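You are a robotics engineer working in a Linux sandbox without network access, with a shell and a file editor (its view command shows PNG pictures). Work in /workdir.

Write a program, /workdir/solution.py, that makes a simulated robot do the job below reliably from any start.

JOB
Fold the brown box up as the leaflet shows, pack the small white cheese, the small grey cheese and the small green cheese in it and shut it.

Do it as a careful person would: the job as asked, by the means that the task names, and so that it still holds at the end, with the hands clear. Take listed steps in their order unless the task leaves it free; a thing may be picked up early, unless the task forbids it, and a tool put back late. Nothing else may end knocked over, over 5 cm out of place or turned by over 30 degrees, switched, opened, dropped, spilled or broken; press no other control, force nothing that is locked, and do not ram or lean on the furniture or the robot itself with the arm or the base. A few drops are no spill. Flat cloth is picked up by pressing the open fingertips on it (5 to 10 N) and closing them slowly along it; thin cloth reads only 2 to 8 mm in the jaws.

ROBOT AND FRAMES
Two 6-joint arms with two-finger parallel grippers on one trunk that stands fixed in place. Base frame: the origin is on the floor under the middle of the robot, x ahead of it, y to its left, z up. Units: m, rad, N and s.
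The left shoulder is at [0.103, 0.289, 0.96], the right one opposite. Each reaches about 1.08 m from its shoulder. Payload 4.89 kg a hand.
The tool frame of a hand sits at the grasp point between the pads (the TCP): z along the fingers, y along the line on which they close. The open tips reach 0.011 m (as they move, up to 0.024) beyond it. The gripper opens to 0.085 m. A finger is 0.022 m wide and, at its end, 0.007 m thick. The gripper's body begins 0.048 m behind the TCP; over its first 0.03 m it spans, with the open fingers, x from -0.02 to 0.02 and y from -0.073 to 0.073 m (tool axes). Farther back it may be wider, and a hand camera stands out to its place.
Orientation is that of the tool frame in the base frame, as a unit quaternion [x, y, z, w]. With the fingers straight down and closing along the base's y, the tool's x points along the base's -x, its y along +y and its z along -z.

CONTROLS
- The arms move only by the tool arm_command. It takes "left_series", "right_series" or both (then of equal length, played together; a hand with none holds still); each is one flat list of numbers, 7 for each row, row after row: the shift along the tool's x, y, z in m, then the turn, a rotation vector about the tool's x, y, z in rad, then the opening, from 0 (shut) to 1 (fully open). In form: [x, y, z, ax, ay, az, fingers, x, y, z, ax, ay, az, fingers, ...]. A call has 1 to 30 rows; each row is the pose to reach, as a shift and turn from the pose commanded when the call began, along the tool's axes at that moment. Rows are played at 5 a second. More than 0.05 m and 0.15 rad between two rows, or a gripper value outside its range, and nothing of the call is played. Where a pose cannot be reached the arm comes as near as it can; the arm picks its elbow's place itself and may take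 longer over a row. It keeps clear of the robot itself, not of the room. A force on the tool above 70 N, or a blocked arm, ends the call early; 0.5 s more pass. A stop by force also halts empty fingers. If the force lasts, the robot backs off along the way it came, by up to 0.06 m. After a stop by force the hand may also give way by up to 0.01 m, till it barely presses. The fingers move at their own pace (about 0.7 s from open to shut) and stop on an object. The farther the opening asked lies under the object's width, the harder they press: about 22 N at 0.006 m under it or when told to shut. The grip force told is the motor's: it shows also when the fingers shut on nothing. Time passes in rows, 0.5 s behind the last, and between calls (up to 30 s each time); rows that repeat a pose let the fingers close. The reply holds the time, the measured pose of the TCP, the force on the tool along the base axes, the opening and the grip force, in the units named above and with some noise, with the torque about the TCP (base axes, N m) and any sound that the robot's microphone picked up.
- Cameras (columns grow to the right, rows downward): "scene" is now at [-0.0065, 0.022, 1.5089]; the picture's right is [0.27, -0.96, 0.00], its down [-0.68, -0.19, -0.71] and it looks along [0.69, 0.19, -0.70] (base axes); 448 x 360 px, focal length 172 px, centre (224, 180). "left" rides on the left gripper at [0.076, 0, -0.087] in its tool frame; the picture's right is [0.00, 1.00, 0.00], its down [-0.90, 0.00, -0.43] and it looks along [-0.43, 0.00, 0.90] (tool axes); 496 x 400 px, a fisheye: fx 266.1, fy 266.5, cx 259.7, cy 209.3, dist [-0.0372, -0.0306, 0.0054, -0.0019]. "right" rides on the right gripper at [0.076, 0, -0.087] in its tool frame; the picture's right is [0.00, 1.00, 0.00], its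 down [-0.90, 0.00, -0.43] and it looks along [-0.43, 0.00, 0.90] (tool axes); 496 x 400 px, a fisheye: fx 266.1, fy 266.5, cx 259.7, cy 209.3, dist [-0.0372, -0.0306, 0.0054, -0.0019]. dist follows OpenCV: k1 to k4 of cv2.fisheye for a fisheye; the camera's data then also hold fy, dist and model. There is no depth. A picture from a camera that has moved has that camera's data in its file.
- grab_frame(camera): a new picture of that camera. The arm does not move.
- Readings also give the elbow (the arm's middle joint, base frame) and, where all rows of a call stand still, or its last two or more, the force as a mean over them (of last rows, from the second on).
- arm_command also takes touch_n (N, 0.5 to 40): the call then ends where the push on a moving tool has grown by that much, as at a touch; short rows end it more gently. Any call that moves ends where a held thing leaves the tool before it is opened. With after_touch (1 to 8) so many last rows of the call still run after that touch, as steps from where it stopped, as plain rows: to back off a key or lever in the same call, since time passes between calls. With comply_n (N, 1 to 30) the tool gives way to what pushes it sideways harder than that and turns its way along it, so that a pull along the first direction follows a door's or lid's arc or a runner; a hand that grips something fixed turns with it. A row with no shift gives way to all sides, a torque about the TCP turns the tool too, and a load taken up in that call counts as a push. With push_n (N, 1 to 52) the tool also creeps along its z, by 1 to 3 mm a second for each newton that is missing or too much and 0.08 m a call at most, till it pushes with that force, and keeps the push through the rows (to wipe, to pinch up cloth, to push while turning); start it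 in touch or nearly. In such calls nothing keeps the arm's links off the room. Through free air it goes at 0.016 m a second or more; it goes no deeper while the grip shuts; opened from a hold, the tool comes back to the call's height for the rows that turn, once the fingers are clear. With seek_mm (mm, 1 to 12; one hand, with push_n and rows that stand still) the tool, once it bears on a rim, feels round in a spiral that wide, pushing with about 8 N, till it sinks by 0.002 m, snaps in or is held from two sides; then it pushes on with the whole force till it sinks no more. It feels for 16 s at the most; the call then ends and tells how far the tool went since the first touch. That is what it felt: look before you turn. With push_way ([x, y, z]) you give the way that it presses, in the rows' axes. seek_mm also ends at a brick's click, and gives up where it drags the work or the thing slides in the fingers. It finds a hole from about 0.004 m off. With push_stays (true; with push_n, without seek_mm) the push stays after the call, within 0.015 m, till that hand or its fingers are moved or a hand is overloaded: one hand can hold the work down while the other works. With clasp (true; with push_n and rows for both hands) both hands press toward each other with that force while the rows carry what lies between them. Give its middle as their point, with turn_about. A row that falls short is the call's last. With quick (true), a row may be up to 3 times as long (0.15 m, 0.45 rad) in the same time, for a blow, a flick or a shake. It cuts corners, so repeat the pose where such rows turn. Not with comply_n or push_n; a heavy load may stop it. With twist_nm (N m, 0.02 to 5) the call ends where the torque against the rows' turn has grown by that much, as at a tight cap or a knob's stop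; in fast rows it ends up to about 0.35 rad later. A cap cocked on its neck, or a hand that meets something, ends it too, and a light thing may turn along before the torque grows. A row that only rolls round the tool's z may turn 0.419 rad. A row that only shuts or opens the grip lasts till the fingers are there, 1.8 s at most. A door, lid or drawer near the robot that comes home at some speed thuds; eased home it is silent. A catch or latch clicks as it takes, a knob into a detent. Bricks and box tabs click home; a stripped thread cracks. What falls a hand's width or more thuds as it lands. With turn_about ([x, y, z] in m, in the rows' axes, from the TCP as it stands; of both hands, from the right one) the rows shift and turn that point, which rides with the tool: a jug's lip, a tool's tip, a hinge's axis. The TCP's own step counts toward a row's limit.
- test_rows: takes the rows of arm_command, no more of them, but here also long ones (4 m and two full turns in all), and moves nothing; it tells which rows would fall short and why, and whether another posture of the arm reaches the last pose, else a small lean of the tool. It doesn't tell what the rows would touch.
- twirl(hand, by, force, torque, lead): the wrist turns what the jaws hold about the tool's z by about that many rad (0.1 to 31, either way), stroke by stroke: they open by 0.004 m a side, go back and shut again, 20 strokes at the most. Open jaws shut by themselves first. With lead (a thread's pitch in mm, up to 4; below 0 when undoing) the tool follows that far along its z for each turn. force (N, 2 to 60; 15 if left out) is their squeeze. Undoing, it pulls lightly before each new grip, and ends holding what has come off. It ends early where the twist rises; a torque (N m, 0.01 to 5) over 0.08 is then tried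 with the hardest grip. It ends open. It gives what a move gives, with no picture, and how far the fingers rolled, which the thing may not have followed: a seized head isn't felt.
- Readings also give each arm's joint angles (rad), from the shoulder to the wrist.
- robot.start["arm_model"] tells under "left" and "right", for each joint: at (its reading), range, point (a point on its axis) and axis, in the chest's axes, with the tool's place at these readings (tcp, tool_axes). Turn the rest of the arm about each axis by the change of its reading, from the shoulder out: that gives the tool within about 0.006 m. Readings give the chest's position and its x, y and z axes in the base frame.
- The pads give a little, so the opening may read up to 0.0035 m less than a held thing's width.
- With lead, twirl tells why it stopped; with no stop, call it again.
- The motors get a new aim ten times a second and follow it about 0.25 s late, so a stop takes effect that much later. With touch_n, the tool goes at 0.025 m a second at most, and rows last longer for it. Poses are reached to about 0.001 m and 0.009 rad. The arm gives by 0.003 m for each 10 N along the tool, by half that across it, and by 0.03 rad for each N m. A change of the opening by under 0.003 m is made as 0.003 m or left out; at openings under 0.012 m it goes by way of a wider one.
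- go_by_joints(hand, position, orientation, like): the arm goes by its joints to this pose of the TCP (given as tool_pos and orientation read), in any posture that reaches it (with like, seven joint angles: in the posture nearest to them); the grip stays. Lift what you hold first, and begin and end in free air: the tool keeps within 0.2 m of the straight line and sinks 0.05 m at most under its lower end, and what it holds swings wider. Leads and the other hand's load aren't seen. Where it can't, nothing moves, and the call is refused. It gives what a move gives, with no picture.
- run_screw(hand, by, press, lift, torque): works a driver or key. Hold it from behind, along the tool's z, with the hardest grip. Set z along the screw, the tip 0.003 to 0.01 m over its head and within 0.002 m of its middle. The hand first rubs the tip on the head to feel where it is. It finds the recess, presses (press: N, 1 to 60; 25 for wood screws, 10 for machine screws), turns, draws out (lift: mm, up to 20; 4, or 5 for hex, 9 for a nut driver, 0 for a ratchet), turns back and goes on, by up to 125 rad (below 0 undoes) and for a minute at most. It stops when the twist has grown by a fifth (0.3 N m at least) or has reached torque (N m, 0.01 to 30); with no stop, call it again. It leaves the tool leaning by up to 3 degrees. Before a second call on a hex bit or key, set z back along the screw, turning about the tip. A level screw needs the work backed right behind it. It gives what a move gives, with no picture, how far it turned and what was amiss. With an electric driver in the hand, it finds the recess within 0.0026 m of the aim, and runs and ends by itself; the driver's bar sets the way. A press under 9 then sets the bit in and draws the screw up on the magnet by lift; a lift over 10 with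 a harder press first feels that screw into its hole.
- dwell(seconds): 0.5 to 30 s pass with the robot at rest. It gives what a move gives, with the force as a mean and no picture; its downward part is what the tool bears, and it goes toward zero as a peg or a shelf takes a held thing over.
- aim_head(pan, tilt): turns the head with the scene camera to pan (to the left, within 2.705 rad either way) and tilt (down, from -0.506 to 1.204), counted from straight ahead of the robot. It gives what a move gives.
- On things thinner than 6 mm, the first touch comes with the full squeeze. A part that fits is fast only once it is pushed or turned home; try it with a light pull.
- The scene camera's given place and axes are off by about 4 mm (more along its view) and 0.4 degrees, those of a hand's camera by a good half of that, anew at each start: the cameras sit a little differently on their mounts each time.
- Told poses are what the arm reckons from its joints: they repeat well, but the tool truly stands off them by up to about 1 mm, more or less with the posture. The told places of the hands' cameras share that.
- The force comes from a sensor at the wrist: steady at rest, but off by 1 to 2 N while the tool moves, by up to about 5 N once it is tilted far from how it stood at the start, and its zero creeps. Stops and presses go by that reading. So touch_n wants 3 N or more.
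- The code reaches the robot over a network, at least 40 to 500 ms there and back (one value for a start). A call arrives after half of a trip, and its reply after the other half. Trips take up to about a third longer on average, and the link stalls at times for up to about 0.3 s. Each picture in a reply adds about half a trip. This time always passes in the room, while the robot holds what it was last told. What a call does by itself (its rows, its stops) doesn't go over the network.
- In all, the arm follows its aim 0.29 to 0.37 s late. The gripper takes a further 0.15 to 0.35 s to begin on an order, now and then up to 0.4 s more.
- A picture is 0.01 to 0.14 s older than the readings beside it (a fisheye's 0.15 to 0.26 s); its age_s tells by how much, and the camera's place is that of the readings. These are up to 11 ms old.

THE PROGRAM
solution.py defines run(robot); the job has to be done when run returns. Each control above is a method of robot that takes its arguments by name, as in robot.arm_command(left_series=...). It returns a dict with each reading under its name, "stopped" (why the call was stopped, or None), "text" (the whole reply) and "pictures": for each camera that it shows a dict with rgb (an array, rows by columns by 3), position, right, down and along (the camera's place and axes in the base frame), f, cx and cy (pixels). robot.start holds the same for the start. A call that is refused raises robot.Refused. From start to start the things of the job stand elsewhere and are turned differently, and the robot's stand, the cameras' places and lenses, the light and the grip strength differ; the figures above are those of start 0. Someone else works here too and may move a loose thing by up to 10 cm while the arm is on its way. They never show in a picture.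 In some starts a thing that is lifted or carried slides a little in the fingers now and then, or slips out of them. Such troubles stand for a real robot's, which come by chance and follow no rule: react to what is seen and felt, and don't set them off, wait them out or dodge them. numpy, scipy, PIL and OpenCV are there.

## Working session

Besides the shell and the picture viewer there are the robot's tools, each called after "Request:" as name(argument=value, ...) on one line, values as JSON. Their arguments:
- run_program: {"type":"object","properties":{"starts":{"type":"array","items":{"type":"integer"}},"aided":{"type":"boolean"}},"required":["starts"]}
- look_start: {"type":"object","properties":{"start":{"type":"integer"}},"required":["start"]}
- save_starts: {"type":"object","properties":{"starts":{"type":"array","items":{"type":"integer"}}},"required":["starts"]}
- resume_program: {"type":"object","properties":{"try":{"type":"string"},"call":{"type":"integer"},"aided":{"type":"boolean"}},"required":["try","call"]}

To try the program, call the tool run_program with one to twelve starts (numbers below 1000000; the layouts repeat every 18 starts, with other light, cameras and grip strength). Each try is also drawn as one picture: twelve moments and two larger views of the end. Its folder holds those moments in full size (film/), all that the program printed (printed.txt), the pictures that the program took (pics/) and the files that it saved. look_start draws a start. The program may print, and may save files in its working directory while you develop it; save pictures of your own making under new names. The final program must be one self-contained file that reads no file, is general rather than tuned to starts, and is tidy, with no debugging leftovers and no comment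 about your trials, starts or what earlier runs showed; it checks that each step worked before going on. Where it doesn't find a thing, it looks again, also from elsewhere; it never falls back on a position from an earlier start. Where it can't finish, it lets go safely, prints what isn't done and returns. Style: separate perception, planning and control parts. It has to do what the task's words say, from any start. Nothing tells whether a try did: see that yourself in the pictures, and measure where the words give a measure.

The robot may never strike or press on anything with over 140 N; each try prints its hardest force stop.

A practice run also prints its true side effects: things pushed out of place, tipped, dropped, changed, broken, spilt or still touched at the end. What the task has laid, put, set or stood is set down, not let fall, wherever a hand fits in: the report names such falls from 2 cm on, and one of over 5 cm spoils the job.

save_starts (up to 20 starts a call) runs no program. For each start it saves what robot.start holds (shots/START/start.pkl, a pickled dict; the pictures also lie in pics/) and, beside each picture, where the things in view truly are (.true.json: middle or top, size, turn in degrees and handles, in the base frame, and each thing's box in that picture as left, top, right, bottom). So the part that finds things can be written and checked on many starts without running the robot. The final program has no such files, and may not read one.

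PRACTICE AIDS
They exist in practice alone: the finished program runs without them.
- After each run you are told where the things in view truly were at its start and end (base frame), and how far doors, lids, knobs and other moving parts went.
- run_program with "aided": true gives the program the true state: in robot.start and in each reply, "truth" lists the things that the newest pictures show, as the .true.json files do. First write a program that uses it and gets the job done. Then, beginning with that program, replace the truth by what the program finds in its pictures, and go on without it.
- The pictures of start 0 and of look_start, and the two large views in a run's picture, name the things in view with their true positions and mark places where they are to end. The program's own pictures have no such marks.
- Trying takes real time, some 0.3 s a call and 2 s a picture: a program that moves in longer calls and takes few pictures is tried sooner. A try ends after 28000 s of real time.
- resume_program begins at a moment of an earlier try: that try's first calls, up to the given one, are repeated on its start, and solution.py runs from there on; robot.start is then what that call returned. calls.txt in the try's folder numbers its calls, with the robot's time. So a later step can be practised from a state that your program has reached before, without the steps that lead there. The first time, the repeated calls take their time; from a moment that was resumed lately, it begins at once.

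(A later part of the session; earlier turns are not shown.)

```bash
cd /workdir; for s in 25 26; do echo "=== $s"; grep -n -B12 -A14 'out of reach' runs/040_start$s/log.txt | cut -c1-260 | head -90; done
```

```text
=== 25
120-#126 237.6 roll_front:911 |L(38.3 -72.1 56.1) F(6 -10 54) g26/13.8 | Rs=80 Ls=81 Rfe=94 Lfe=96 fw=91 wt=12 iw=92 B(-0.4 2.2) -0.3
121-#127 239.9 roll_front:911 |L(37.6 -75.7 54.5) F(8 -12 58) g24/28.7 | Rs=82 Ls=83 Rfe=92 Lfe=94 fw=91 wt=17 iw=101 B(-0.4 2.4) -0.3
122-#128 241.5 roll_front:911 |L(37.5 -76.1 52.3) F(4 -4 56) g25/32.0 | Rs=83 Ls=84 Rfe=92 Lfe=92 fw=91 wt=26 iw=102 B(-0.4 2.4) -0.3
123-#129 244.3 roll_front:914 |R(0.8 41.4 72.2) F(1 1 1) g0/31.4 | Rs=89 Ls=89 Rfe=89 Lfe=89 fw=86 wt=74 iw=69 B(-0.3 -0.2) -0.3
124-    >> stopped in row 2 (left hand): the held thing left the tool; the commanded pose is now the measured one
125-#130 245.7 roll_front:914 |R(-0.4 42.4 90.1) F(0 1 0) g0/31.8 | Rs=88 Ls=88 Rfe=89 Lfe=89 fw=84 wt=59 iw=75 B(-0.2 -6.8) -0.3
126-    >> stopped in row 1 (left hand): the held thing left the tool; the commanded pose is now the measured one
127-#131 247.7 roll_front:914 |R(0.7 42.6 91.2) F(-0 0 0) g0/32.3 | Rs=89 Ls=89 Rfe=89 Lfe=89 fw=84 wt=58 iw=75 B(-0.4 -9.2) -0.3
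128-#132 249.7 press_wall_top:925 |R(-42.8 -76.5 61.9) F(0 0 0) g0/32.1 | Rs=89 Ls=89 Rfe=89 Lfe=89 fw=84 wt=57 iw=78 B(-0.6 -11.2) -0.3
129-#133 251.3 press_wall_top:927 touch_n=5 |R(-42.0 -76.2 50.8) F(0 -1 1) g0/32.3 | Rs=89 Ls=89 Rfe=89 Lfe=89 fw=84 wt=55 iw=82 B(-0.1 -14.6) -0.3
130-#134 253.4 press_wall_top:930 push_n=25 |R(-35.9 -76.0 25.7) F(-0 -1 2) g0/31.8 | Rs=89 Ls=89 Rfe=89 Lfe=89 fw=87 wt=57 iw=93 B(0.4 -28.2) 0.7
131-#135 255.4 press_wall_top:930 push_n=40 |R(-31.6 -76.2 2.5) F(-1 1 17) g0/31.8 | Rs=88 Ls=88 Rfe=89 Lfe=89 fw=84 wt=51 iw=83 B(1.6 -44.0) 1.7
132:    >> right hand out of reach, approached as far as the arm can: row 6 (row 6: the arm would meet the robot's body; short by 0.0 m and 0.0 rad)
133:!! roll_front: a pose is out of reach
134-#136 257.4 withdraw:781 |L(38.8 -72.9 51.9) F(1 -0 -1) g9/0.0 | Rs=88 Ls=88 Rfe=89 Lfe=89 fw=84 wt=51 iw=82 B(1.6 -44.0) 1.7
135:    >> left hand out of reach, approached as far as the arm can: row 1 (row 1: the arm would meet the other arm; short by 0.032 m and 0.0 rad)
136:!! the left hand could not back off: a pose is out of reach
137-#137 258.8 withdraw:781 |R(-45.7 -76.4 102.0) F(-1 -2 0) g0/32.1 | Rs=83 Ls=83 Rfe=84 Lfe=83 fw=52 wt=42 iw=70 B(1.7 -46.0) 1.7
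138-#138 263.1 locate_box:1127 |L(19.8 -120.9 215.4) F(1 -1 -1) g85/0.1 |R(18.9 199.5 216.2) F(0 -0 1) g85/0.1 | Rs=83 Ls=83 Rfe=84 Lfe=83 fw=52 wt=42 iw=70 B(1.9 -45.9) 1.7
139-  FIT False before B(1.9 -45.9) 1.7 after - 
140-#141 265.6 locate_box:1127 |L(19.6 -121.3 215.1) F(0 1 0) g85/0.0 |R(17.9 199.1 216.0) F(0 0 0) g85/0.1 | Rs=83 Rfe=84 Lfe=83 fw=52 wt=42 iw=70 B(1.8 6.0) -0.3
141-  FIT False before B(1.8 6.0) -0.3 after B(-3.4 -0.7) -1.0 
142-  SEEN {'front wall': 45, 'wall top': 25, 'inner wall': 70, 'near side': 78, 'far side': 78, 'near front ear': 84, 'far front ear': 84} true Rs=83 Rfe=84 Lfe=83 fw=52 wt=42 iw=70
143-#144 269.8 roll_front:897 |L(-0.3 -199.3 99.8) F(-0 0 1) g0/31.8 |R(-1.2 39.9 100.2) F(0 0 1) g0/24.5 | Rs=83 Ls=83 Rfe=84 Lfe=83 fw=52 wt=42 iw=70 B(-3.3 -0.8) -1.0
144-#145 271.3 hold_down:791 |R(-1.6 40.0 12.3) F(1 0 1) g0/24.3 | Rs=83 Ls=83 Rfe=84 Lfe=83 fw=52 wt=42 iw=70 B(-3.3 -0.8) -1.0
145-#146 272.6 hold_down:793 touch_n=4 |R(-0.1 40.1 6.6) F(-0 0 2) g0/30.0 | Rs=83 Ls=83 Rfe=84 Lfe=83 fw=52 wt=42 iw=70 B(-3.3 -0.8) -1.0
146-#147 274.7 hold_down:795 push_n=35 |R(0.2 40.2 5.9) F(2 -3 35) g0/30.2 | Rs=83 Ls=83 Rfe=84 Lfe=83 fw=52 wt=42 iw=70 B(-3.3 -0.8) -1.0
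147-#148 277.1 roll_front:905 |L(40.2 -99.8 31.3) F(-0 -0 1) g85/0.1 | Rs=83 Ls=83 Rfe=84 Lfe=83 fw=52 wt=42 iw=70 B(-3.3 -0.8) -1.0
148-#149 279.1 roll_front:906 |L(40.0 -46.0 69.8) F(-2 -3 5) g86/0.4 | Rs=82 Ls=82 Rfe=90 Lfe=90 fw=87 wt=41 iw=65 B(-3.3 -0.8) -1.0
149-#150 281.6 roll_front:907 |L(39.8 -68.6 60.5) F(-2 -1 2) g38/0.4 | Rs=82 Ls=82 Rfe=89 Lfe=89 fw=86 wt=38 iw=65 B(-3.2 1.6) 0.0
150-#151 284.9 roll_front:908 |L(39.6 -70.4 43.6) F(3 1 18) g26/3.2 | Rs=83 Ls=83 Rfe=89 Lfe=89 fw=88 wt=31 iw=97 B(-3.3 1.4) 0.0
=== 26
226-#232 428.8 hold_down:793 touch_n=4 |L(-0.3 39.4 6.8) F(-1 -2 2) g0/27.4 | Rs=80 Ls=76 Rfe=80 Lfe=83 iw=26 B(-0.7 -1.1) 0.1
227-#233 430.8 hold_down:795 push_n=35 |L(-0.6 39.7 5.9) F(0 -6 36) g0/26.9 | Rs=80 Ls=76 Rfe=80 Lfe=83 iw=26 B(-0.7 -1.1) 0.1
228-#234 432.9 roll_front:902 |R(41.0 -110.2 9.2) F(-0 -1 4) g85/0.2 | Rs=80 Ls=76 Rfe=80 Lfe=83 wt=-4 iw=4 B(-0.7 -1.1) 0.1
229-#235 434.3 roll_front:903 |R(40.9 -85.6 29.7) F(-0 0 1) g85/0.0 | Rs=80 Ls=76 Rfe=80 Lfe=83 iw=25 B(-0.7 -1.1) 0.1
230-#236 437.2 roll_front:906 |R(40.0 -43.4 65.8) F(-1 -1 1) g85/0.1 | Rs=79 Ls=76 Rfe=80 Lfe=88 iw=25 B(-0.7 -1.1) 0.1
231-#237 439.6 roll_front:907 |R(40.2 -67.5 59.0) F(-1 -1 2) g38/0.1 | Rs=79 Ls=76 Rfe=80 Lfe=88 iw=25 B(-0.7 -0.7) 0.1
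232-#238 442.1 roll_front:908 |R(39.8 -71.8 32.9) F(-0 0 0) g25/0.0 | Rs=79 Ls=76 Rfe=80 Lfe=87 iw=25 B(-0.7 -0.7) 0.1
233-#239 443.7 roll_front:911 |R(39.9 -72.2 27.7) F(-0 0 0) g22/0.0 | Rs=79 Ls=76 Rfe=80 Lfe=88 iw=25 B(-0.7 -0.7) 0.1
234-#240 445.2 roll_front:911 |R(40.0 -76.0 23.5) F(0 1 0) g15/0.0 | Rs=79 Ls=76 Rfe=80 Lfe=87 iw=25 B(-0.7 -0.7) 0.1
235-#241 446.8 roll_front:911 |R(40.1 -79.1 22.0) F(-0 1 0) g8/0.5 | Rs=79 Ls=76 Rfe=80 Lfe=88 iw=25 B(-0.7 -0.7) 0.1
236-#242 447.9 roll_front:914 |L(1.7 41.0 73.4) F(-1 -1 1) g0/30.1 | Rs=79 Ls=76 Rfe=80 Lfe=87 iw=25 B(0.2 0.4) 0.1
237-#243 449.8 press_wall_top:925 |L(-41.6 -72.5 75.6) F(0 0 0) g0/29.7 | Rs=79 Ls=76 Rfe=80 Lfe=86 iw=25 B(0.4 0.4) 0.1
238:    >> left hand out of reach, approached as far as the arm can: row 5 (row 5: joint 3 at its end (1 is at the shoulder); short by 0.006 m and 0.017 rad)
239:!! roll_front: a pose is out of reach
240-#244 450.7 withdraw:781 |L(-42.2 -71.2 87.7) F(0 -1 -0) g0/29.7 | Rs=79 Ls=76 Rfe=80 Lfe=86 iw=25 B(0.4 0.4) 0.1
241:    >> left hand out of reach, approached as far as the arm can: row 1 (row 1: joint 3 at its end (1 is at the shoulder); short by 0.025 m and 0.0 rad)
242:!! the left hand could not back off: a pose is out of reach
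243-#245 453.0 withdraw:781 |R(60.9 -79.1 128.5) F(-0 0 -0) g8/0.1 | Rs=79 Ls=75 Rfe=80 Lfe=84 iw=25 B(0.6 0.4) 0.1
244-#246 457.2 locate_box:1127 |L(20.4 200.5 214.4) F(-0 -0 0) g85/0.1 |R(20.3 -119.7 215.3) F(-0 1 0) g85/0.1 | Ls=75 Rfe=80 Lfe=84 iw=25 B(0.7 0.3) 0.1
245-  FIT False before B(0.7 0.3) 0.1 after B(-0.8 -1.7) 0.2 
246-  SEEN {'front wall': 0, 'wall top': 8, 'inner wall': 70, 'near side': 78, 'far side': 78, 'near front ear': 84, 'far front ear': 84} true Ls=75 Rfe=80 Lfe=84 iw=25
247-!! lock_front: the front wall does not lock
248-!! FAILED at 4 roll and lock the front wall
```

```bash
cd /workdir; grep -E '^==|CHEESE|!!|>>' runs/040_start19/log.txt | cut -c1-200
```

```text
== 0 find the box and the cheeses (after call 0, real 0)
  CHEESE white (0.676 0.324) true [0.675, 0.325, 0.749] err (1.3 -0.9)
  CHEESE grey (0.922 0.362) true [0.921, 0.363, 0.749] err (0.8 -0.5)
  CHEESE green (0.928 0.251) true [0.927, 0.251, 0.749] err (0.7 -0.2)
== 1 lay the blank out (after call 15, real 45)
== 2 raise the sides (after call 33, real 117)
== 3 fold the front ears in (after call 67, real 264)
== 4 roll and lock the front wall (after call 81, real 340)
    >> heard: click, click
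== 5 fold the back ears in (after call 115, real 490)
== 6 crease the wings and the flap (after call 129, real 575)
== 7 raise the back wall (after call 179, real 785)
== 8 pack the cheeses (after call 190, real 849)
  CHEESE white (0.674 0.325) true [0.675, 0.325, 0.749] err (-1.1 0.3)
!! pack_cheese: the jaws missed the white cheese
  CHEESE white (0.873 -0.176) true [0.718, 0.376, 0.749] err (154.9 -552.3)
  CHEESE white None true [0.718, 0.376, 0.749] err -
!! pack_cheese: the white cheese is not where it was seen
  CHEESE white (0.874 -0.178) true [0.718, 0.376, 0.749] err (156.0 -553.6)
  CHEESE white (0.873 -0.142) true [0.718, 0.376, 0.749] err (155.2 -518.0)
!! pack_cheese: the white cheese has moved
  CHEESE white (0.874 -0.176) true [0.718, 0.376, 0.749] err (155.6 -551.6)
  CHEESE white (0.889 -0.182) true [0.718, 0.376, 0.749] err (171.4 -558.1)
!! pack_cheese: the jaws missed the white cheese
  CHEESE white (0.885 -0.193) true [0.718, 0.376, 0.749] err (166.8 -568.7)
  CHEESE white (0.873 -0.148) true [0.718, 0.376, 0.749] err (154.9 -523.7)
!! pack_cheese: the white cheese has moved
  CHEESE white (0.872 -0.184) true [0.718, 0.376, 0.749] err (154.4 -559.9)
  CHEESE white (0.873 -0.146) true [0.718, 0.376, 0.749] err (154.7 -521.9)
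!! pack_cheese: the white cheese has moved
  CHEESE white (0.874 -0.185) true [0.718, 0.376, 0.749] err (156.5 -561.1)
  CHEESE white (0.873 -0.150) true [0.718, 0.376, 0.749] err (155.0 -526.4)
!! pack_cheese: the white cheese has moved
  CHEESE white (0.872 -0.184) true [0.718, 0.376, 0.749] err (154.1 -560.3)
  CHEESE white (0.872 -0.149) true [0.718, 0.376, 0.749] err (153.9 -524.6)
!! pack_cheese: the white cheese has moved
  CHEESE white (0.873 -0.183) true [0.718, 0.376, 0.749] err (154.9 -559.2)
!! pack: the white cheese is not in the box
!! FAILED at 8 pack the cheeses
```

```bash
cd /workdir; sed -n '/^== 4/,$p' runs/040_start26/log.txt | cut -c1-230 | head -100
```

```text
== 4 roll and lock the front wall (after call 136, real 483)
#137 252.8 roll_front:897 |L(-0.8 39.9 100.4) F(-0 -2 1) g0/28.9 |R(0.0 -199.2 99.0) F(0 0 1) g0/29.6 | Rs=76 Ls=78 Rfe=84 Lfe=83 B(1.0 -1.2) 0.3
#138 254.2 hold_down:791 |L(-0.7 40.0 13.1) F(-1 -2 1) g0/29.2 | Rs=76 Ls=78 Rfe=84 Lfe=83 B(1.0 -1.2) 0.3
#139 255.4 hold_down:793 touch_n=4 |L(-0.2 39.8 7.0) F(-1 -1 2) g0/26.8 | Rs=76 Ls=78 Rfe=84 Lfe=83 B(1.0 -1.2) 0.3
#140 257.4 hold_down:795 push_n=35 |L(-0.2 39.8 6.2) F(1 -6 35) g0/26.7 | Rs=76 Ls=78 Rfe=84 Lfe=83 B(0.8 -1.2) 0.3
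#141 258.8 feel_hinge:817 |R(0.3 -200.0 7.6) F(0 1 1) g0/29.7 | Rs=76 Ls=78 Rfe=84 Lfe=83 B(0.8 -1.2) 0.3
#142 260.2 feel_hinge:819 touch_n=3 |R(0.4 -199.1 0.1) F(1 0 2) g0/29.6 | Rs=76 Ls=78 Rfe=84 Lfe=83 B(0.8 -1.0) 0.3
#143 261.2 feel_hinge:821 |R(-0.2 -197.5 -0.0) F(0 -1 2) g0/30.0 | Rs=76 Ls=78 Rfe=84 Lfe=83 B(0.8 -1.0) 0.3
#144 262.6 feel_hinge:822 touch_n=7 |R(0.0 -191.2 -0.0) F(2 -2 2) g0/29.8 | Rs=76 Ls=78 Rfe=84 Lfe=83 B(0.8 -1.0) 0.3
#145 264.3 pry:831 |R(-0.5 -169.1 38.3) F(1 -11 9) g0/29.9 | Rs=76 Ls=78 Rfe=84 Lfe=83 wt=14 iw=39 B(0.6 1.6) 0.3
#146 266.4 pry:833 |R(-0.4 -195.6 -0.0) F(0 0 1) g0/29.7 | Rs=76 Ls=78 Rfe=84 Lfe=83 iw=16 B(0.6 1.6) 0.3
#147 269.2 crease_inner_wall:885 |R(-0.9 -116.7 24.4) F(-0 -4 2) g0/29.4 | Rs=76 Ls=78 Rfe=84 Lfe=83 fw=3 wt=13 iw=128 B(0.2 1.8) 0.3
#148 272.8 crease_inner_wall:887 seconds=3 | Rs=76 Ls=78 Rfe=84 Lfe=83 fw=3 wt=12 iw=129 B(0.2 1.8) 0.3
#149 274.3 crease_inner_wall:888 |R(-0.8 -187.4 81.5) F(0 0 0) g0/29.9 | Rs=76 Ls=78 Rfe=84 Lfe=83 wt=2 iw=73 B(0.2 1.8) 0.3
#150 276.4 roll_front:902 |R(39.4 -108.0 9.0) F(3 -1 7) g86/0.6 | Rs=76 Ls=78 Rfe=84 Lfe=83 wt=-4 iw=4 B(0.2 1.8) 0.3
#151 277.7 roll_front:903 |R(39.5 -84.8 28.5) F(-0 -0 0) g85/0.0 | Rs=76 Ls=78 Rfe=84 Lfe=83 iw=28 B(0.2 1.8) 0.3
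#152 279.7 roll_front:906 |R(38.9 -43.7 66.3) F(-1 -1 1) g85/0.1 | Rs=76 Ls=78 Rfe=84 Lfe=85 iw=28 B(0.2 1.6) 0.3
#153 282.0 roll_front:907 |R(38.8 -66.5 59.7) F(-1 -1 1) g38/0.0 | Rs=76 Ls=78 Rfe=84 Lfe=86 iw=28 B(0.2 1.6) 0.3
#154 285.3 roll_front:908 |R(38.6 -70.3 32.7) F(-0 0 1) g24/0.0 | Rs=76 Ls=78 Rfe=84 Lfe=86 iw=28 B(0.2 1.6) 0.3
#155 286.8 roll_front:911 |R(39.4 -71.3 27.8) F(-0 1 0) g22/0.0 | Rs=76 Ls=78 Rfe=84 Lfe=86 iw=28 B(0.2 1.6) 0.3
#156 288.4 roll_front:911 |R(38.8 -74.7 23.9) F(-0 0 0) g14/0.0 | Rs=76 Ls=78 Rfe=84 Lfe=86 iw=28 B(0.2 1.6) 0.3
#157 290.0 roll_front:911 |R(39.0 -78.1 22.1) F(-0 0 1) g7/0.0 | Rs=76 Ls=78 Rfe=84 Lfe=86 iw=28 B(0.2 1.6) 0.3
#158 291.1 roll_front:914 |L(1.2 41.4 72.2) F(-0 -1 0) g0/29.5 | Rs=76 Ls=78 Rfe=84 Lfe=86 iw=28 B(1.2 1.6) 0.3
#159 293.1 press_wall_top:925 |L(-41.2 -76.7 62.0) F(-1 -0 1) g0/29.0 | Rs=76 Ls=78 Rfe=84 Lfe=86 iw=28 B(1.2 1.6) 0.3
#160 294.5 press_wall_top:927 touch_n=5 |L(-41.7 -77.7 45.6) F(1 -0 1) g0/29.1 | Rs=87 Ls=78 Rfe=83 Lfe=87 iw=28 B(-6.8 1.1) 1.3
#161 296.5 press_wall_top:930 push_n=25 |L(-41.1 -78.1 39.9) F(-1 2 25) g0/29.1 | Rs=92 Ls=77 Rfe=83 Lfe=88 iw=28 B(-10.0 1.1) 2.3
#162 298.4 press_wall_top:930 push_n=40 |L(-41.1 -78.3 39.5) F(1 2 40) g0/29.5 | Rs=92 Ls=77 Rfe=83 Lfe=88 iw=28 B(-10.0 1.1) 2.3
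#163 300.4 press_wall_top:930 push_n=50 |L(-41.1 -78.7 39.3) F(-1 3 50) g0/29.1 | Rs=92 Ls=77 Rfe=82 Lfe=89 iw=28 B(-10.0 0.9) 2.3
#164 302.4 press_wall_top:930 push_n=52 |L(-41.1 -79.0 39.4) F(-1 1 52) g0/29.8 | Rs=92 Ls=77 Rfe=82 Lfe=89 iw=28 B(-10.0 0.9) 2.3
#165 304.3 press_wall_top:930 push_n=52 |L(-41.0 -79.1 39.3) F(-0 2 53) g0/28.9 | Rs=92 Ls=77 Rfe=82 Lfe=89 iw=28 B(-10.0 0.9) 2.3
#166 306.1 press_wall_top:931 |R(39.3 -78.2 22.8) F(0 1 0) g30/0.1 | Rs=92 Ls=77 Rfe=82 Lfe=83 iw=28 B(-10.2 0.9) 2.3
#167 308.4 press_wall_top:932 push_n=50 |L(-40.8 -79.3 39.2) F(1 1 51) g0/28.6 | Rs=92 Ls=77 Rfe=82 Lfe=83 iw=28 B(-10.2 0.9) 2.3
#168 309.6 press_wall_top:933 |L(-36.5 -78.8 70.8) F(-1 -0 -0) g0/28.8 | Rs=80 Ls=77 Rfe=82 Lfe=83 iw=28 B(-10.2 0.9) 2.3
#169 311.2 press_wall_top:934 |L(-42.0 59.3 110.3) F(-1 -1 0) g0/29.0 | Rs=80 Ls=77 Rfe=82 Lfe=83 iw=28 B(-10.2 0.9) 2.3
#170 312.3 roll_front:916 |R(38.7 -78.1 106.8) F(0 1 -1) g30/0.0 | Rs=80 Ls=77 Rfe=82 Lfe=83 iw=28 B(-10.2 0.9) 2.3
#171 317.4 locate_box:1127 |L(19.0 200.0 215.4) F(-1 -1 -1) g85/0.0 |R(20.8 -120.8 215.8) F(0 0 0) g85/0.0 | Ls=77 Rfe=82 Lfe=83 iw=28 B(-10.2 1.1) 2.3
  FIT False before B(-10.2 1.1) 2.3 after B(-0.3 -1.4) 0.7 
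  SEEN {'front wall': 0, 'wall top': 8, 'inner wall': 70, 'near side': 78, 'far side': 78, 'near front ear': 84, 'far front ear': 84} true Ls=77 Rfe=82 Lfe=83 iw=28
#174 321.5 roll_front:897 |L(-0.4 39.9 100.6) F(-1 -1 0) g0/28.0 |R(1.2 -198.8 99.9) F(1 1 1) g0/29.5 | Rs=80 Ls=77 Rfe=82 Lfe=83 iw=28 B(-0.3 -1.6) 0.7
#175 322.9 hold_down:791 |L(-0.6 39.8 12.3) F(-1 -2 0) g0/27.6 | Rs=80 Ls=77 Rfe=82 Lfe=83 iw=28 B(-0.3 -1.6) 0.7
#176 324.1 hold_down:793 touch_n=4 |L(-0.4 40.2 6.8) F(-1 -1 2) g0/27.1 | Rs=80 Ls=77 Rfe=82 Lfe=83 iw=28 B(-0.3 -1.2) 0.7
#177 326.1 hold_down:795 push_n=35 |L(-0.4 40.2 6.1) F(0 -6 36) g0/26.5 | Rs=80 Ls=77 Rfe=82 Lfe=83 iw=28 B(-0.3 -1.2) 0.7
#178 328.3 roll_front:902 |R(41.1 -110.2 9.1) F(-0 -2 4) g85/1.1 | Rs=80 Ls=77 Rfe=82 Lfe=83 wt=-4 iw=3 B(-0.3 -1.2) 0.7
#179 330.6 roll_front:903 |R(40.4 -85.1 29.5) F(-0 -0 1) g85/0.0 | Rs=80 Ls=77 Rfe=82 Lfe=83 iw=26 B(-0.3 -1.0) 0.7
#180 332.5 roll_front:906 |R(40.3 -44.7 68.0) F(-0 -1 1) g85/0.1 | Rs=79 Ls=77 Rfe=82 Lfe=87 iw=26 B(-0.3 -1.0) 0.7
#181 334.9 roll_front:907 |R(41.0 -67.7 60.5) F(-1 -1 1) g38/0.1 | Rs=79 Ls=77 Rfe=82 Lfe=88 iw=26 B(-0.3 -1.0) 0.7
#182 337.4 roll_front:908 |R(40.2 -71.8 33.8) F(0 1 1) g25/0.0 | Rs=79 Ls=77 Rfe=82 Lfe=87 iw=26 B(-0.3 -1.0) 0.7
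#183 339.0 roll_front:911 |R(40.0 -72.9 29.0) F(1 1 0) g22/0.3 | Rs=79 Ls=77 Rfe=82 Lfe=87 iw=26 B(-0.3 -1.0) 0.7
#184 340.6 roll_front:911 |R(40.3 -75.9 24.8) F(-0 1 0) g15/0.4 | Rs=79 Ls=77 Rfe=82 Lfe=87 iw=26 B(-0.3 -1.0) 0.7
#185 342.1 roll_front:911 |R(40.2 -79.4 22.9) F(-0 1 0) g8/0.1 | Rs=79 Ls=77 Rfe=82 Lfe=88 iw=26 B(-0.3 -1.0) 0.7
#186 343.3 roll_front:914 |L(2.1 41.4 73.1) F(-0 -1 0) g0/27.6 | Rs=79 Ls=77 Rfe=82 Lfe=87 iw=26 B(0.6 0.0) 0.7
#187 345.4 press_wall_top:925 |L(-42.0 -78.5 62.1) F(1 -0 0) g0/28.1 | Rs=79 Ls=77 Rfe=82 Lfe=87 iw=26 B(0.8 0.0) 0.7
#188 346.9 press_wall_top:927 touch_n=5 |L(-41.9 -77.9 45.6) F(-0 -1 2) g0/27.6 | Rs=89 Ls=77 Rfe=82 Lfe=87 iw=26 B(-5.8 -0.4) 1.7
#189 348.8 press_wall_top:930 push_n=25 |L(-41.4 -78.1 41.2) F(0 0 24) g0/26.9 | Rs=92 Ls=76 Rfe=82 Lfe=88 iw=27 B(-7.8 -0.5) 1.7
#190 350.8 press_wall_top:930 push_n=40 |L(-41.1 -78.3 40.7) F(0 1 40) g0/27.7 | Rs=92 Ls=76 Rfe=82 Lfe=88 iw=27 B(-7.8 -0.5) 1.7
#191 352.8 press_wall_top:930 push_n=50 |L(-40.9 -79.1 40.7) F(2 3 53) g0/26.7 | Rs=92 Ls=76 Rfe=82 Lfe=88 iw=27 B(-7.7 -0.7) 1.7
#192 354.7 press_wall_top:930 push_n=52 |L(-40.7 -79.1 40.6) F(1 1 52) g0/27.9 | Rs=92 Ls=76 Rfe=81 Lfe=88 iw=27 B(-8.1 -0.7) 1.7
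#193 356.7 press_wall_top:930 push_n=52 |L(-40.6 -79.2 40.5) F(0 1 52) g0/27.4 | Rs=92 Ls=76 Rfe=81 Lfe=88 iw=27 B(-8.1 -0.7) 1.7
#194 358.6 press_wall_top:931 |R(40.8 -79.1 24.1) F(-0 1 0) g30/0.1 | Rs=92 Ls=76 Rfe=81 Lfe=83 iw=27 B(-8.1 -0.9) 1.7
#195 361.0 press_wall_top:932 push_n=50 |L(-40.4 -79.4 40.4) F(1 1 50) g0/27.7 | Rs=92 Ls=76 Rfe=81 Lfe=83 iw=27 B(-8.1 -0.9) 1.7
#196 362.1 press_wall_top:933 |L(-36.9 -77.9 71.1) F(-0 -1 0) g0/28.3 | Rs=80 Ls=76 Rfe=81 Lfe=83 iw=27 B(-8.1 -0.9) 1.7
#197 363.7 press_wall_top:934 |L(-41.3 58.9 110.6) F(-0 -1 1) g0/27.5 | Rs=80 Ls=76 Rfe=81 Lfe=83 iw=27 B(-8.1 -0.9) 1.7
#198 365.8 roll_front:916 |R(40.5 -79.0 108.8) F(-0 1 0) g30/0.1 | Rs=80 Ls=76 Rfe=81 Lfe=83 iw=27 B(-8.1 -0.9) 1.7
#199 369.9 locate_box:1127 |L(21.5 199.6 215.3) F(-0 -1 -0) g85/0.0 |R(20.5 -119.7 214.4) F(0 0 0) g85/0.0 | Ls=76 Rfe=81 Lfe=83 iw=27 B(-8.1 -0.9) 1.7
  FIT False before B(-8.1 -0.9) 1.7 after B(0.4 -1.4) 0.5 
  SEEN {'front wall': 0, 'wall top': 8, 'inner wall': 70, 'near side': 78, 'far side': 78, 'near front ear': 84, 'far front ear': 84} true Ls=76 Rfe=81 Lfe=83 iw=27
#202 373.9 roll_front:897 |L(0.7 39.7 101.0) F(-1 -1 0) g0/30.2 |R(1.0 -198.8 99.7) F(-0 1 1) g0/29.8 | Rs=80 Ls=76 Rfe=81 Lfe=83 iw=27 B(0.3 -1.5) 0.5
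#203 375.2 hold_down:791 |L(0.6 39.3 12.8) F(-1 -2 1) g0/29.8 | Rs=80 Ls=76 Rfe=81 Lfe=83 iw=27 B(0.3 -1.5) 0.5
#204 376.5 hold_down:793 touch_n=4 |L(0.7 39.5 6.8) F(-1 -1 2) g0/26.4 | Rs=80 Ls=76 Rfe=81 Lfe=83 iw=27 B(0.3 -1.5) 0.5
#205 378.4 hold_down:795 push_n=35 |L(0.7 39.8 6.1) F(3 -6 37) g0/27.1 | Rs=80 Ls=76 Rfe=81 Lfe=83 iw=27 B(0.3 -1.5) 0.5
#206 380.6 roll_front:902 |R(40.3 -110.2 8.9) F(-2 -1 5) g85/0.4 | Rs=80 Ls=76 Rfe=81 Lfe=83 wt=-4 iw=4 B(0.3 -1.3) 0.5
#207 382.9 roll_front:903 |R(40.0 -86.1 29.5) F(0 -0 0) g85/0.0 | Rs=80 Ls=76 Rfe=81 Lfe=83 iw=26 B(0.3 -0.9) 0.5
#208 384.9 roll_front:906 |R(39.6 -45.2 66.5) F(-1 -1 1) g85/0.1 | Rs=79 Ls=76 Rfe=81 Lfe=86 iw=26 B(0.3 -0.9) 0.5
#209 387.2 roll_front:907 |R(39.7 -67.4 59.4) F(-1 -1 2) g38/0.0 | Rs=79 Ls=76 Rfe=81 Lfe=88 iw=26 B(0.3 -0.9) 0.5
#210 389.8 roll_front:908 |R(40.1 -72.2 32.4) F(-0 1 1) g25/0.0 | Rs=79 Ls=76 Rfe=81 Lfe=86 iw=26 B(0.1 -0.9) 0.5
#211 391.4 roll_front:911 |R(39.8 -72.5 27.7) F(-0 1 0) g22/0.1 | Rs=79 Ls=76 Rfe=81 Lfe=88 iw=26 B(0.1 -0.9) 0.5
#212 392.9 roll_front:911 |R(39.9 -76.4 23.5) F(-0 0 0) g15/0.0 | Rs=79 Ls=76 Rfe=81 Lfe=87 iw=26 B(0.1 -0.9) 0.5
#213 394.5 roll_front:911 |R(39.4 -79.5 22.2) F(-0 1 0) g8/0.0 | Rs=79 Ls=76 Rfe=81 Lfe=88 iw=26 B(0.1 -0.9) 0.5
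#214 395.6 roll_front:914 |L(2.4 40.8 73.2) F(-0 -1 0) g0/29.4 | Rs=79 Ls=76 Rfe=81 Lfe=87 iw=26 B(1.2 0.2) 0.5
#215 397.8 press_wall_top:925 |L(-41.7 -78.3 62.1) F(0 -1 0) g0/29.7 | Rs=79 Ls=76 Rfe=81 Lfe=86 iw=26 B(1.2 0.2) 0.5
#216 399.2 press_wall_top:927 touch_n=5 |L(-42.1 -77.9 46.0) F(1 -1 2) g0/29.9 | Rs=88 Ls=76 Rfe=81 Lfe=87 iw=26 B(-5.0 -0.4) 1.5
#217 401.1 press_wall_top:930 push_n=25 |L(-41.6 -78.1 41.2) F(-0 2 25) g0/29.2 | Rs=92 Ls=76 Rfe=81 Lfe=88 iw=26 B(-7.4 -0.5) 1.5
#218 403.1 press_wall_top:930 push_n=40 |L(-41.6 -78.4 41.0) F(1 2 40) g0/29.8 | Rs=92 Ls=76 Rfe=81 Lfe=89 iw=26 B(-7.4 -0.5) 1.5
#219 405.1 press_wall_top:930 push_n=50 |L(-41.6 -78.9 40.9) F(-0 3 52) g0/29.8 | Rs=92 Ls=76 Rfe=81 Lfe=89 iw=26 B(-7.4 -0.5) 1.5
#220 407.0 press_wall_top:930 push_n=52 |L(-41.6 -79.4 40.8) F(-0 3 52) g0/30.2 | Rs=92 Ls=76 Rfe=80 Lfe=90 iw=26 B(-7.4 -0.5) 1.5
#221 409.0 press_wall_top:930 push_n=52 |L(-41.5 -79.3 40.7) F(-0 2 52) g0/29.5 | Rs=92 Ls=76 Rfe=80 Lfe=90 iw=26 B(-7.4 -0.5) 1.5
#222 410.7 press_wall_top:931 |R(40.1 -79.3 22.5) F(0 1 -0) g30/0.1 | Rs=92 Ls=76 Rfe=80 Lfe=83 iw=26 B(-7.4 -0.5) 1.5
#223 413.1 press_wall_top:932 push_n=50 |L(-41.3 -79.5 40.7) F(1 1 51) g0/30.0 | Rs=92 Ls=76 Rfe=80 Lfe=83 iw=26 B(-7.4 -0.5) 1.5
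#224 414.5 press_wall_top:933 |L(-36.6 -78.3 71.0) F(-0 -1 0) g0/29.8 | Rs=80 Ls=76 Rfe=80 Lfe=83 iw=26 B(-7.4 -0.5) 1.5
#225 416.0 press_wall_top:934 |L(-42.3 58.4 110.3) F(-0 -1 1) g0/30.1 | Rs=80 Ls=76 Rfe=80 Lfe=83 iw=26 B(-7.4 -0.5) 1.5
#226 418.1 roll_front:916 |R(39.0 -79.6 106.7) F(0 1 -1) g30/0.0 | Rs=80 Ls=76 Rfe=80 Lfe=83 iw=26 B(-7.4 -0.5) 1.5
#227 422.2 locate_box:1127 |L(19.2 200.0 215.2) F(-0 -1 -1) g85/0.0 |R(20.5 -119.5 214.9) F(0 0 -0) g85/0.0 | Ls=76 Rfe=80 Lfe=83 iw=26 B(-7.4 -0.8) 1.5
  FIT False before B(-7.4 -0.8) 1.5 after B(-0.7 -1.3) 0.1 
  SEEN {'front wall': 0, 'wall top': 8, 'inner wall': 70, 'near side': 78, 'far side': 78, 'near front ear': 84, 'far front ear': 84} true Ls=76 Rfe=80 Lfe=83 iw=26
#230 426.2 roll_front:897 |L(-0.2 39.4 100.0) F(-0 -1 1) g0/30.4 |R(0.7 -197.8 101.3) F(1 1 0) g0/27.6 | Rs=80 Ls=76 Rfe=80 Lfe=83 iw=26 B(-0.7 -1.1) 0.1
#231 427.6 hold_down:791 |L(-0.6 39.6 12.0) F(-1 -2 1) g0/29.8 | Rs=80 Ls=76 Rfe=80 Lfe=83 iw=26 B(-0.7 -1.1) 0.1
#232 428.8 hold_down:793 touch_n=4 |L(-0.3 39.4 6.8) F(-1 -2 2) g0/27.4 | Rs=80 Ls=76 Rfe=80 Lfe=83 iw=26 B(-0.7 -1.1) 0.1
#233 430.8 hold_down:795 push_n=35 |L(-0.6 39.7 5.9) F(0 -6 36) g0/26.9 | Rs=80 Ls=76 Rfe=80 Lfe=83 iw=26 B(-0.7 -1.1) 0.1
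#234 432.9 roll_front:902 |R(41.0 -110.2 9.2) F(-0 -1 4) g85/0.2 | Rs=80 Ls=76 Rfe=80 Lfe=83 wt=-4 iw=4 B(-0.7 -1.1) 0.1
#235 434.3 roll_front:903 |R(40.9 -85.6 29.7) F(-0 0 1) g85/0.0 | Rs=80 Ls=76 Rfe=80 Lfe=83 iw=25 B(-0.7 -1.1) 0.1
```

```bash
cd /workdir; sed -n '/^== 4/,/^== 5/p' runs/040_start25/log.txt | cut -c1-230 | head -30; sed -n '/^== 7/,$p' runs/040_start19/log.txt | cut -c1-230 | head -40
```

```text
== 4 roll and lock the front wall (after call 107, real 390)
#108 201.9 roll_front:897 |L(1.4 -199.4 100.1) F(0 0 -0) g0/31.4 |R(-0.1 40.2 99.9) F(0 2 1) g0/32.0 | Rs=77 Ls=76 Rfe=83 Lfe=82 B(0.1 -0.4) -0.3
#109 203.4 hold_down:791 |R(-0.1 40.3 12.0) F(1 1 2) g0/32.4 | Rs=77 Ls=76 Rfe=83 Lfe=82 B(0.1 -0.4) -0.3
#110 204.7 hold_down:793 touch_n=4 |R(-0.2 40.4 6.8) F(-0 1 2) g0/30.4 | Rs=77 Ls=76 Rfe=83 Lfe=82 B(0.1 -0.4) -0.3
#111 206.8 hold_down:795 push_n=35 |R(0.0 40.4 6.0) F(2 -4 36) g0/29.7 | Rs=77 Ls=76 Rfe=83 Lfe=82 B(0.1 -0.4) -0.3
#112 208.2 feel_hinge:817 |L(2.6 -199.9 9.1) F(1 -0 -0) g0/31.5 | Rs=77 Ls=76 Rfe=83 Lfe=82 B(0.1 -0.4) -0.3
#113 209.7 feel_hinge:819 touch_n=3 |L(-0.2 -199.1 -0.3) F(1 1 2) g0/31.2 | Rs=77 Ls=76 Rfe=83 Lfe=82 B(0.1 -0.4) -0.3
#114 211.7 feel_hinge:821 |L(0.0 -196.9 -0.3) F(2 -1 3) g0/31.3 | Rs=77 Ls=76 Rfe=83 Lfe=82 B(0.1 -0.2) -0.3
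#115 213.1 feel_hinge:822 touch_n=7 |L(-0.3 -190.7 -0.3) F(1 -1 2) g0/31.3 | Rs=77 Ls=76 Rfe=83 Lfe=82 B(0.1 -0.2) -0.3
#116 214.9 pry:831 |L(-0.8 -169.6 37.0) F(1 -13 9) g0/31.6 | Rs=77 Ls=76 Rfe=83 Lfe=82 wt=14 iw=38 B(0.0 2.0) -0.3
#117 216.1 pry:833 |L(-0.2 -196.1 -0.1) F(-0 -0 2) g0/31.8 | Rs=77 Ls=76 Rfe=83 Lfe=82 wt=2 iw=15 B(0.0 2.0) -0.3
#118 219.0 crease_inner_wall:885 |L(-0.2 -117.8 23.3) F(-0 -4 2) g0/31.7 | Rs=77 Ls=76 Rfe=83 Lfe=82 fw=4 wt=13 iw=128 B(-0.4 2.2) -0.3
#119 222.6 crease_inner_wall:887 seconds=3 | Rs=77 Ls=76 Rfe=83 Lfe=82 fw=4 wt=12 iw=130 B(-0.4 2.2) -0.3
#120 224.3 crease_inner_wall:888 |L(-0.1 -187.7 79.8) F(1 0 -1) g0/31.6 | Rs=77 Ls=76 Rfe=83 Lfe=82 wt=2 iw=73 B(-0.4 2.2) -0.3
#121 226.3 roll_front:902 |L(40.1 -108.6 6.3) F(2 -0 4) g85/1.3 | Rs=77 Ls=76 Rfe=83 Lfe=82 wt=2 iw=73 B(-0.4 2.2) -0.3
#122 227.8 roll_front:903 |L(40.1 -89.0 28.0) F(3 -12 2) g86/1.4 | Rs=77 Ls=76 Rfe=83 Lfe=82 fw=22 wt=4 iw=83 B(-0.4 2.2) -0.3
#123 229.8 roll_front:906 |L(39.9 -45.0 65.8) F(-1 -3 2) g85/1.4 | Rs=77 Ls=75 Rfe=88 Lfe=88 fw=86 wt=3 iw=74 B(-0.4 2.2) -0.3
#124 232.2 roll_front:907 |L(40.2 -67.3 58.4) F(-1 -2 3) g39/0.7 | Rs=77 Ls=76 Rfe=89 Lfe=88 fw=86 wt=2 iw=70 B(-0.4 2.2) -0.3
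#125 234.9 roll_front:908 |L(38.8 -67.3 57.9) F(6 0 47) g28/13.6 | Rs=79 Ls=79 Rfe=92 Lfe=95 fw=91 wt=3 iw=92 B(-0.4 2.2) -0.3
#126 237.6 roll_front:911 |L(38.3 -72.1 56.1) F(6 -10 54) g26/13.8 | Rs=80 Ls=81 Rfe=94 Lfe=96 fw=91 wt=12 iw=92 B(-0.4 2.2) -0.3
#127 239.9 roll_front:911 |L(37.6 -75.7 54.5) F(8 -12 58) g24/28.7 | Rs=82 Ls=83 Rfe=92 Lfe=94 fw=91 wt=17 iw=101 B(-0.4 2.4) -0.3
#128 241.5 roll_front:911 |L(37.5 -76.1 52.3) F(4 -4 56) g25/32.0 | Rs=83 Ls=84 Rfe=92 Lfe=92 fw=91 wt=26 iw=102 B(-0.4 2.4) -0.3
#129 244.3 roll_front:914 |R(0.8 41.4 72.2) F(1 1 1) g0/31.4 | Rs=89 Ls=89 Rfe=89 Lfe=89 fw=86 wt=74 iw=69 B(-0.3 -0.2) -0.3
    >> stopped in row 2 (left hand): the held thing left the tool; the commanded pose is now the measured one
#130 245.7 roll_front:914 |R(-0.4 42.4 90.1) F(0 1 0) g0/31.8 | Rs=88 Ls=88 Rfe=89 Lfe=89 fw=84 wt=59 iw=75 B(-0.2 -6.8) -0.3
    >> stopped in row 1 (left hand): the held thing left the tool; the commanded pose is now the measured one
#131 247.7 roll_front:914 |R(0.7 42.6 91.2) F(-0 0 0) g0/32.3 | Rs=89 Ls=89 Rfe=89 Lfe=89 fw=84 wt=58 iw=75 B(-0.4 -9.2) -0.3
#132 249.7 press_wall_top:925 |R(-42.8 -76.5 61.9) F(0 0 0) g0/32.1 | Rs=89 Ls=89 Rfe=89 Lfe=89 fw=84 wt=57 iw=78 B(-0.6 -11.2) -0.3
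#133 251.3 press_wall_top:927 touch_n=5 |R(-42.0 -76.2 50.8) F(0 -1 1) g0/32.3 | Rs=89 Ls=89 Rfe=89 Lfe=89 fw=84 wt=55 iw=82 B(-0.1 -14.6) -0.3
#134 253.4 press_wall_top:930 push_n=25 |R(-35.9 -76.0 25.7) F(-0 -1 2) g0/31.8 | Rs=89 Ls=89 Rfe=89 Lfe=89 fw=87 wt=57 iw=93 B(0.4 -28.2) 0.7
== 7 raise the back wall (after call 179, real 785)
#180 363.3 raise_back:967 |L(-0.6 -78.0 27.9) F(0 -0 0) g30/0.1 |R(0.1 346.5 103.4) F(1 0 2) g0/31.9 | Rs=89 Ls=89 Rfe=90 Lfe=90 Rbe=93 Lbe=94 fw=89 wt=91 iw=88 flap=47 B(1.1 -0.3) 0.1
#181 365.5 raise_back:968 |L(-0.5 -78.2 27.0) F(-0 -0 0) g10/18.5 | Rs=89 Ls=89 Rfe=90 Lfe=90 Rbe=93 Lbe=94 fw=90 wt=91 iw=89 flap=47 B(1.1 0.3) 0.1
#182 368.5 raise_back:972 |R(-0.2 194.5 171.4) F(0 1 1) g0/33.8 | Rs=89 Ls=89 Rfe=90 Lfe=90 fw=90 wt=91 iw=90 lid=40 flap=58 Rw=90 Lw=86 B(1.1 0.1) 0.2
#183 370.3 raise_back:975 |R(0.2 289.8 80.2) F(0 1 1) g0/34.3 | Rs=89 Ls=89 Rfe=90 Lfe=90 fw=90 wt=91 iw=90 lid=16 flap=48 Rw=90 Lw=86 B(1.6 0.4) 0.2
#184 374.6 raise_back:976 |R(-0.3 75.2 82.5) F(0 1 2) g0/34.3 | Rfe=90 Lfe=90 Rbe=93 Lbe=94 fw=90 wt=91 iw=90 bw=88 lid=33 Rw=90 Lw=86 B(1.1 0.2) 0.2
#185 378.4 raise_back:978 seconds=3 | Rfe=90 Lfe=90 Rbe=93 Lbe=94 fw=90 wt=91 iw=90 bw=88 lid=32 Rw=90 Lw=86 B(1.5 0.2) 0.2
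#186 382.0 raise_back:979 |R(-0.7 288.3 106.6) F(1 1 1) g0/33.1 | Rs=89 Ls=89 Rfe=90 Lfe=90 Rbe=93 Lbe=94 fw=90 wt=91 iw=90 lid=17 flap=47 B(1.3 0.4) 0.2
#187 384.0 raise_back:980 |L(-0.4 -78.2 28.8) F(-0 0 -0) g40/0.0 | Rs=89 Ls=89 Rfe=90 Lfe=90 Rbe=93 Lbe=94 fw=89 wt=89 iw=90 lid=17 flap=47 B(1.1 0.1) 0.2
#188 385.1 raise_back:981 |L(-0.2 -78.2 113.6) F(-1 0 -0) g40/0.0 | Rs=89 Ls=89 Rfe=90 Lfe=90 fw=89 wt=89 iw=90 lid=17 flap=47 Rw=90 Lw=86 B(1.1 0.1) 0.2
#189 387.2 locate_box:1127 |L(19.5 -119.8 215.4) F(0 0 -0) g85/0.0 | Rs=89 Rfe=90 Lfe=90 fw=89 wt=89 iw=90 bw=40 lid=17 flap=47 Rw=90 Lw=86 B(1.3 0.1) 0.2
  FIT False before B(1.3 0.1) 0.2 after B(1.0 -0.1) 0.2 
  SEEN {'back wall': 45} true Rs=89 Rfe=90 Lfe=90 fw=89 wt=89 iw=90 bw=40 lid=17 flap=47 Rw=90 Lw=86
== 8 pack the cheeses (after call 190, real 849)
#191 390.6 pick_cheese:1139 |L(72.3 -416.7 100.8) F(0 0 -1) g85/0.1 | Rs=89 Ls=89 Rfe=90 Rbe=93 Lbe=94 wt=89 bw=40 lid=17 flap=47 Rw=90 Lw=86 B(1.0 -0.1) 0.2
  CHEESE white (0.674 0.325) true [0.675, 0.325, 0.749] err (-1.1 0.3)
#193 392.1 grip_cheese:1006 |L(73.9 -417.7 32.1) F(0 0 0) g76/0.1 | Rs=89 Ls=89 Rfe=90 Rbe=93 Lbe=94 fw=89 bw=40 lid=17 flap=47 Rw=90 Lw=86 B(0.9 -0.2) 0.2
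#194 393.6 grip_cheese:1007 touch_n=4 |L(74.5 -417.6 12.7) F(0 0 -0) g76/0.0 | Rs=89 Ls=89 Rfe=90 Rbe=93 Lbe=94 fw=89 bw=40 lid=17 flap=47 Rw=90 Lw=86 B(0.9 -0.2) 0.2
#195 395.4 grip_cheese:1010 |L(73.4 -417.5 7.6) F(0 -0 -0) g57/0.1 | Rs=89 Ls=89 Rfe=90 Rbe=93 Lbe=94 fw=89 bw=40 lid=17 flap=47 Rw=90 Lw=86 B(0.9 -0.2) 0.2
#196 396.8 grip_cheese:1010 |L(73.3 -417.5 7.0) F(0 -0 -0) g54/0.1 | Rs=89 Ls=89 Rfe=90 Rbe=93 Lbe=94 fw=89 bw=40 lid=17 flap=47 Rw=90 Lw=86 B(0.9 -0.2) 0.2
#197 398.2 grip_cheese:1010 |L(73.1 -417.5 6.4) F(0 0 -0) g51/0.1 | Rs=89 Ls=89 Rfe=90 Rbe=93 Lbe=94 fw=89 bw=40 lid=17 flap=47 Rw=90 Lw=86 B(0.9 -0.2) 0.2
#198 399.6 grip_cheese:1010 |L(73.0 -417.5 5.9) F(0 0 -0) g48/0.0 | Rs=89 Ls=89 Rfe=90 Rbe=93 Lbe=94 fw=89 bw=40 lid=17 flap=47 Rw=90 Lw=86 B(0.9 -0.2) 0.2
!! pack_cheese: the jaws missed the white cheese
#199 401.0 withdraw:781 |L(88.9 -419.4 114.5) F(-0 -0 -1) g48/0.0 | Rs=89 Ls=89 Rfe=90 Rbe=93 Lbe=94 wt=89 bw=40 lid=17 flap=47 Rw=90 Lw=86 B(1.0 -0.1) 0.2
#200 402.4 withdraw:781 |R(-0.8 344.6 192.9) F(1 1 1) g0/32.6 | Rfe=90 Rbe=93 Lbe=94 fw=89 wt=89 iw=90 bw=40 lid=17 flap=47 Rw=90 Lw=86 B(1.1 -0.1) 0.2
#201 405.4 locate_box:1127 |L(20.8 -120.1 215.6) F(0 0 -0) g85/0.1 | Rs=89 Ls=89 Rfe=90 Lfe=90 fw=89 wt=89 iw=90 lid=17 flap=47 Rw=90 Lw=86 B(0.7 -0.1) 0.2
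  FIT False before B(0.7 -0.1) 0.2 after B(0.6 -0.4) 0.2 
  CHEESE white (0.873 -0.176) true [0.718, 0.376, 0.749] err (154.9 -552.3)
#203 408.8 pick_cheese:1139 |L(-133.9 78.0 102.6) F(1 -0 -1) g85/0.1 | Ls=89 Lfe=90 Rbe=93 Lbe=94 fw=89 wt=89 iw=90 bw=40 lid=17 flap=47 Lw=86 B(0.9 -0.4) 0.2
  CHEESE white None true [0.718, 0.376, 0.749] err -
!! pack_cheese: the white cheese is not where it was seen
#205 410.6 withdraw:781 |L(-105.4 57.4 203.6) F(0 -0 -0) g85/0.0 | Ls=89 Lfe=90 Rbe=93 Lbe=94 wt=89 iw=90 bw=40 lid=17 flap=47 Rw=90 Lw=86 B(1.0 -0.3) 0.2
#206 413.2 locate_box:1127 |L(20.4 -120.0 214.5) F(0 0 0) g85/0.1 | Rs=89 Ls=89 Rfe=90 Lfe=90 fw=89 wt=89 iw=90 lid=17 flap=47 Rw=90 Lw=86 B(0.6 -0.4) 0.2
  FIT False before B(0.6 -0.4) 0.2 after B(0.9 0.0) -0.0 
  CHEESE white (0.874 -0.178) true [0.718, 0.376, 0.749] err (156.0 -553.6)
#208 416.5 pick_cheese:1139 |L(-133.9 81.3 102.0) F(1 0 -0) g85/0.0 | Ls=89 Lfe=90 Rbe=93 Lbe=94 fw=89 wt=89 iw=90 bw=40 lid=17 flap=47 Lw=86 B(1.1 0.0) -0.0
  CHEESE white (0.873 -0.142) true [0.718, 0.376, 0.749] err (155.2 -518.0)
!! pack_cheese: the white cheese has moved
#210 418.2 withdraw:781 |L(-105.6 60.3 203.3) F(0 0 -1) g85/0.0 | Ls=89 Lfe=90 Rbe=93 Lbe=94 wt=89 iw=90 bw=40 lid=17 flap=47 Rw=90 Lw=86 B(1.3 0.1) -0.0
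#211 420.8 locate_box:1127 |L(20.3 -120.0 215.1) F(0 0 -0) g85/0.1 | Rs=89 Ls=89 Rfe=90 Lfe=90 fw=89 wt=89 iw=90 lid=17 flap=47 Rw=90 Lw=86 B(0.9 0.0) -0.0
```

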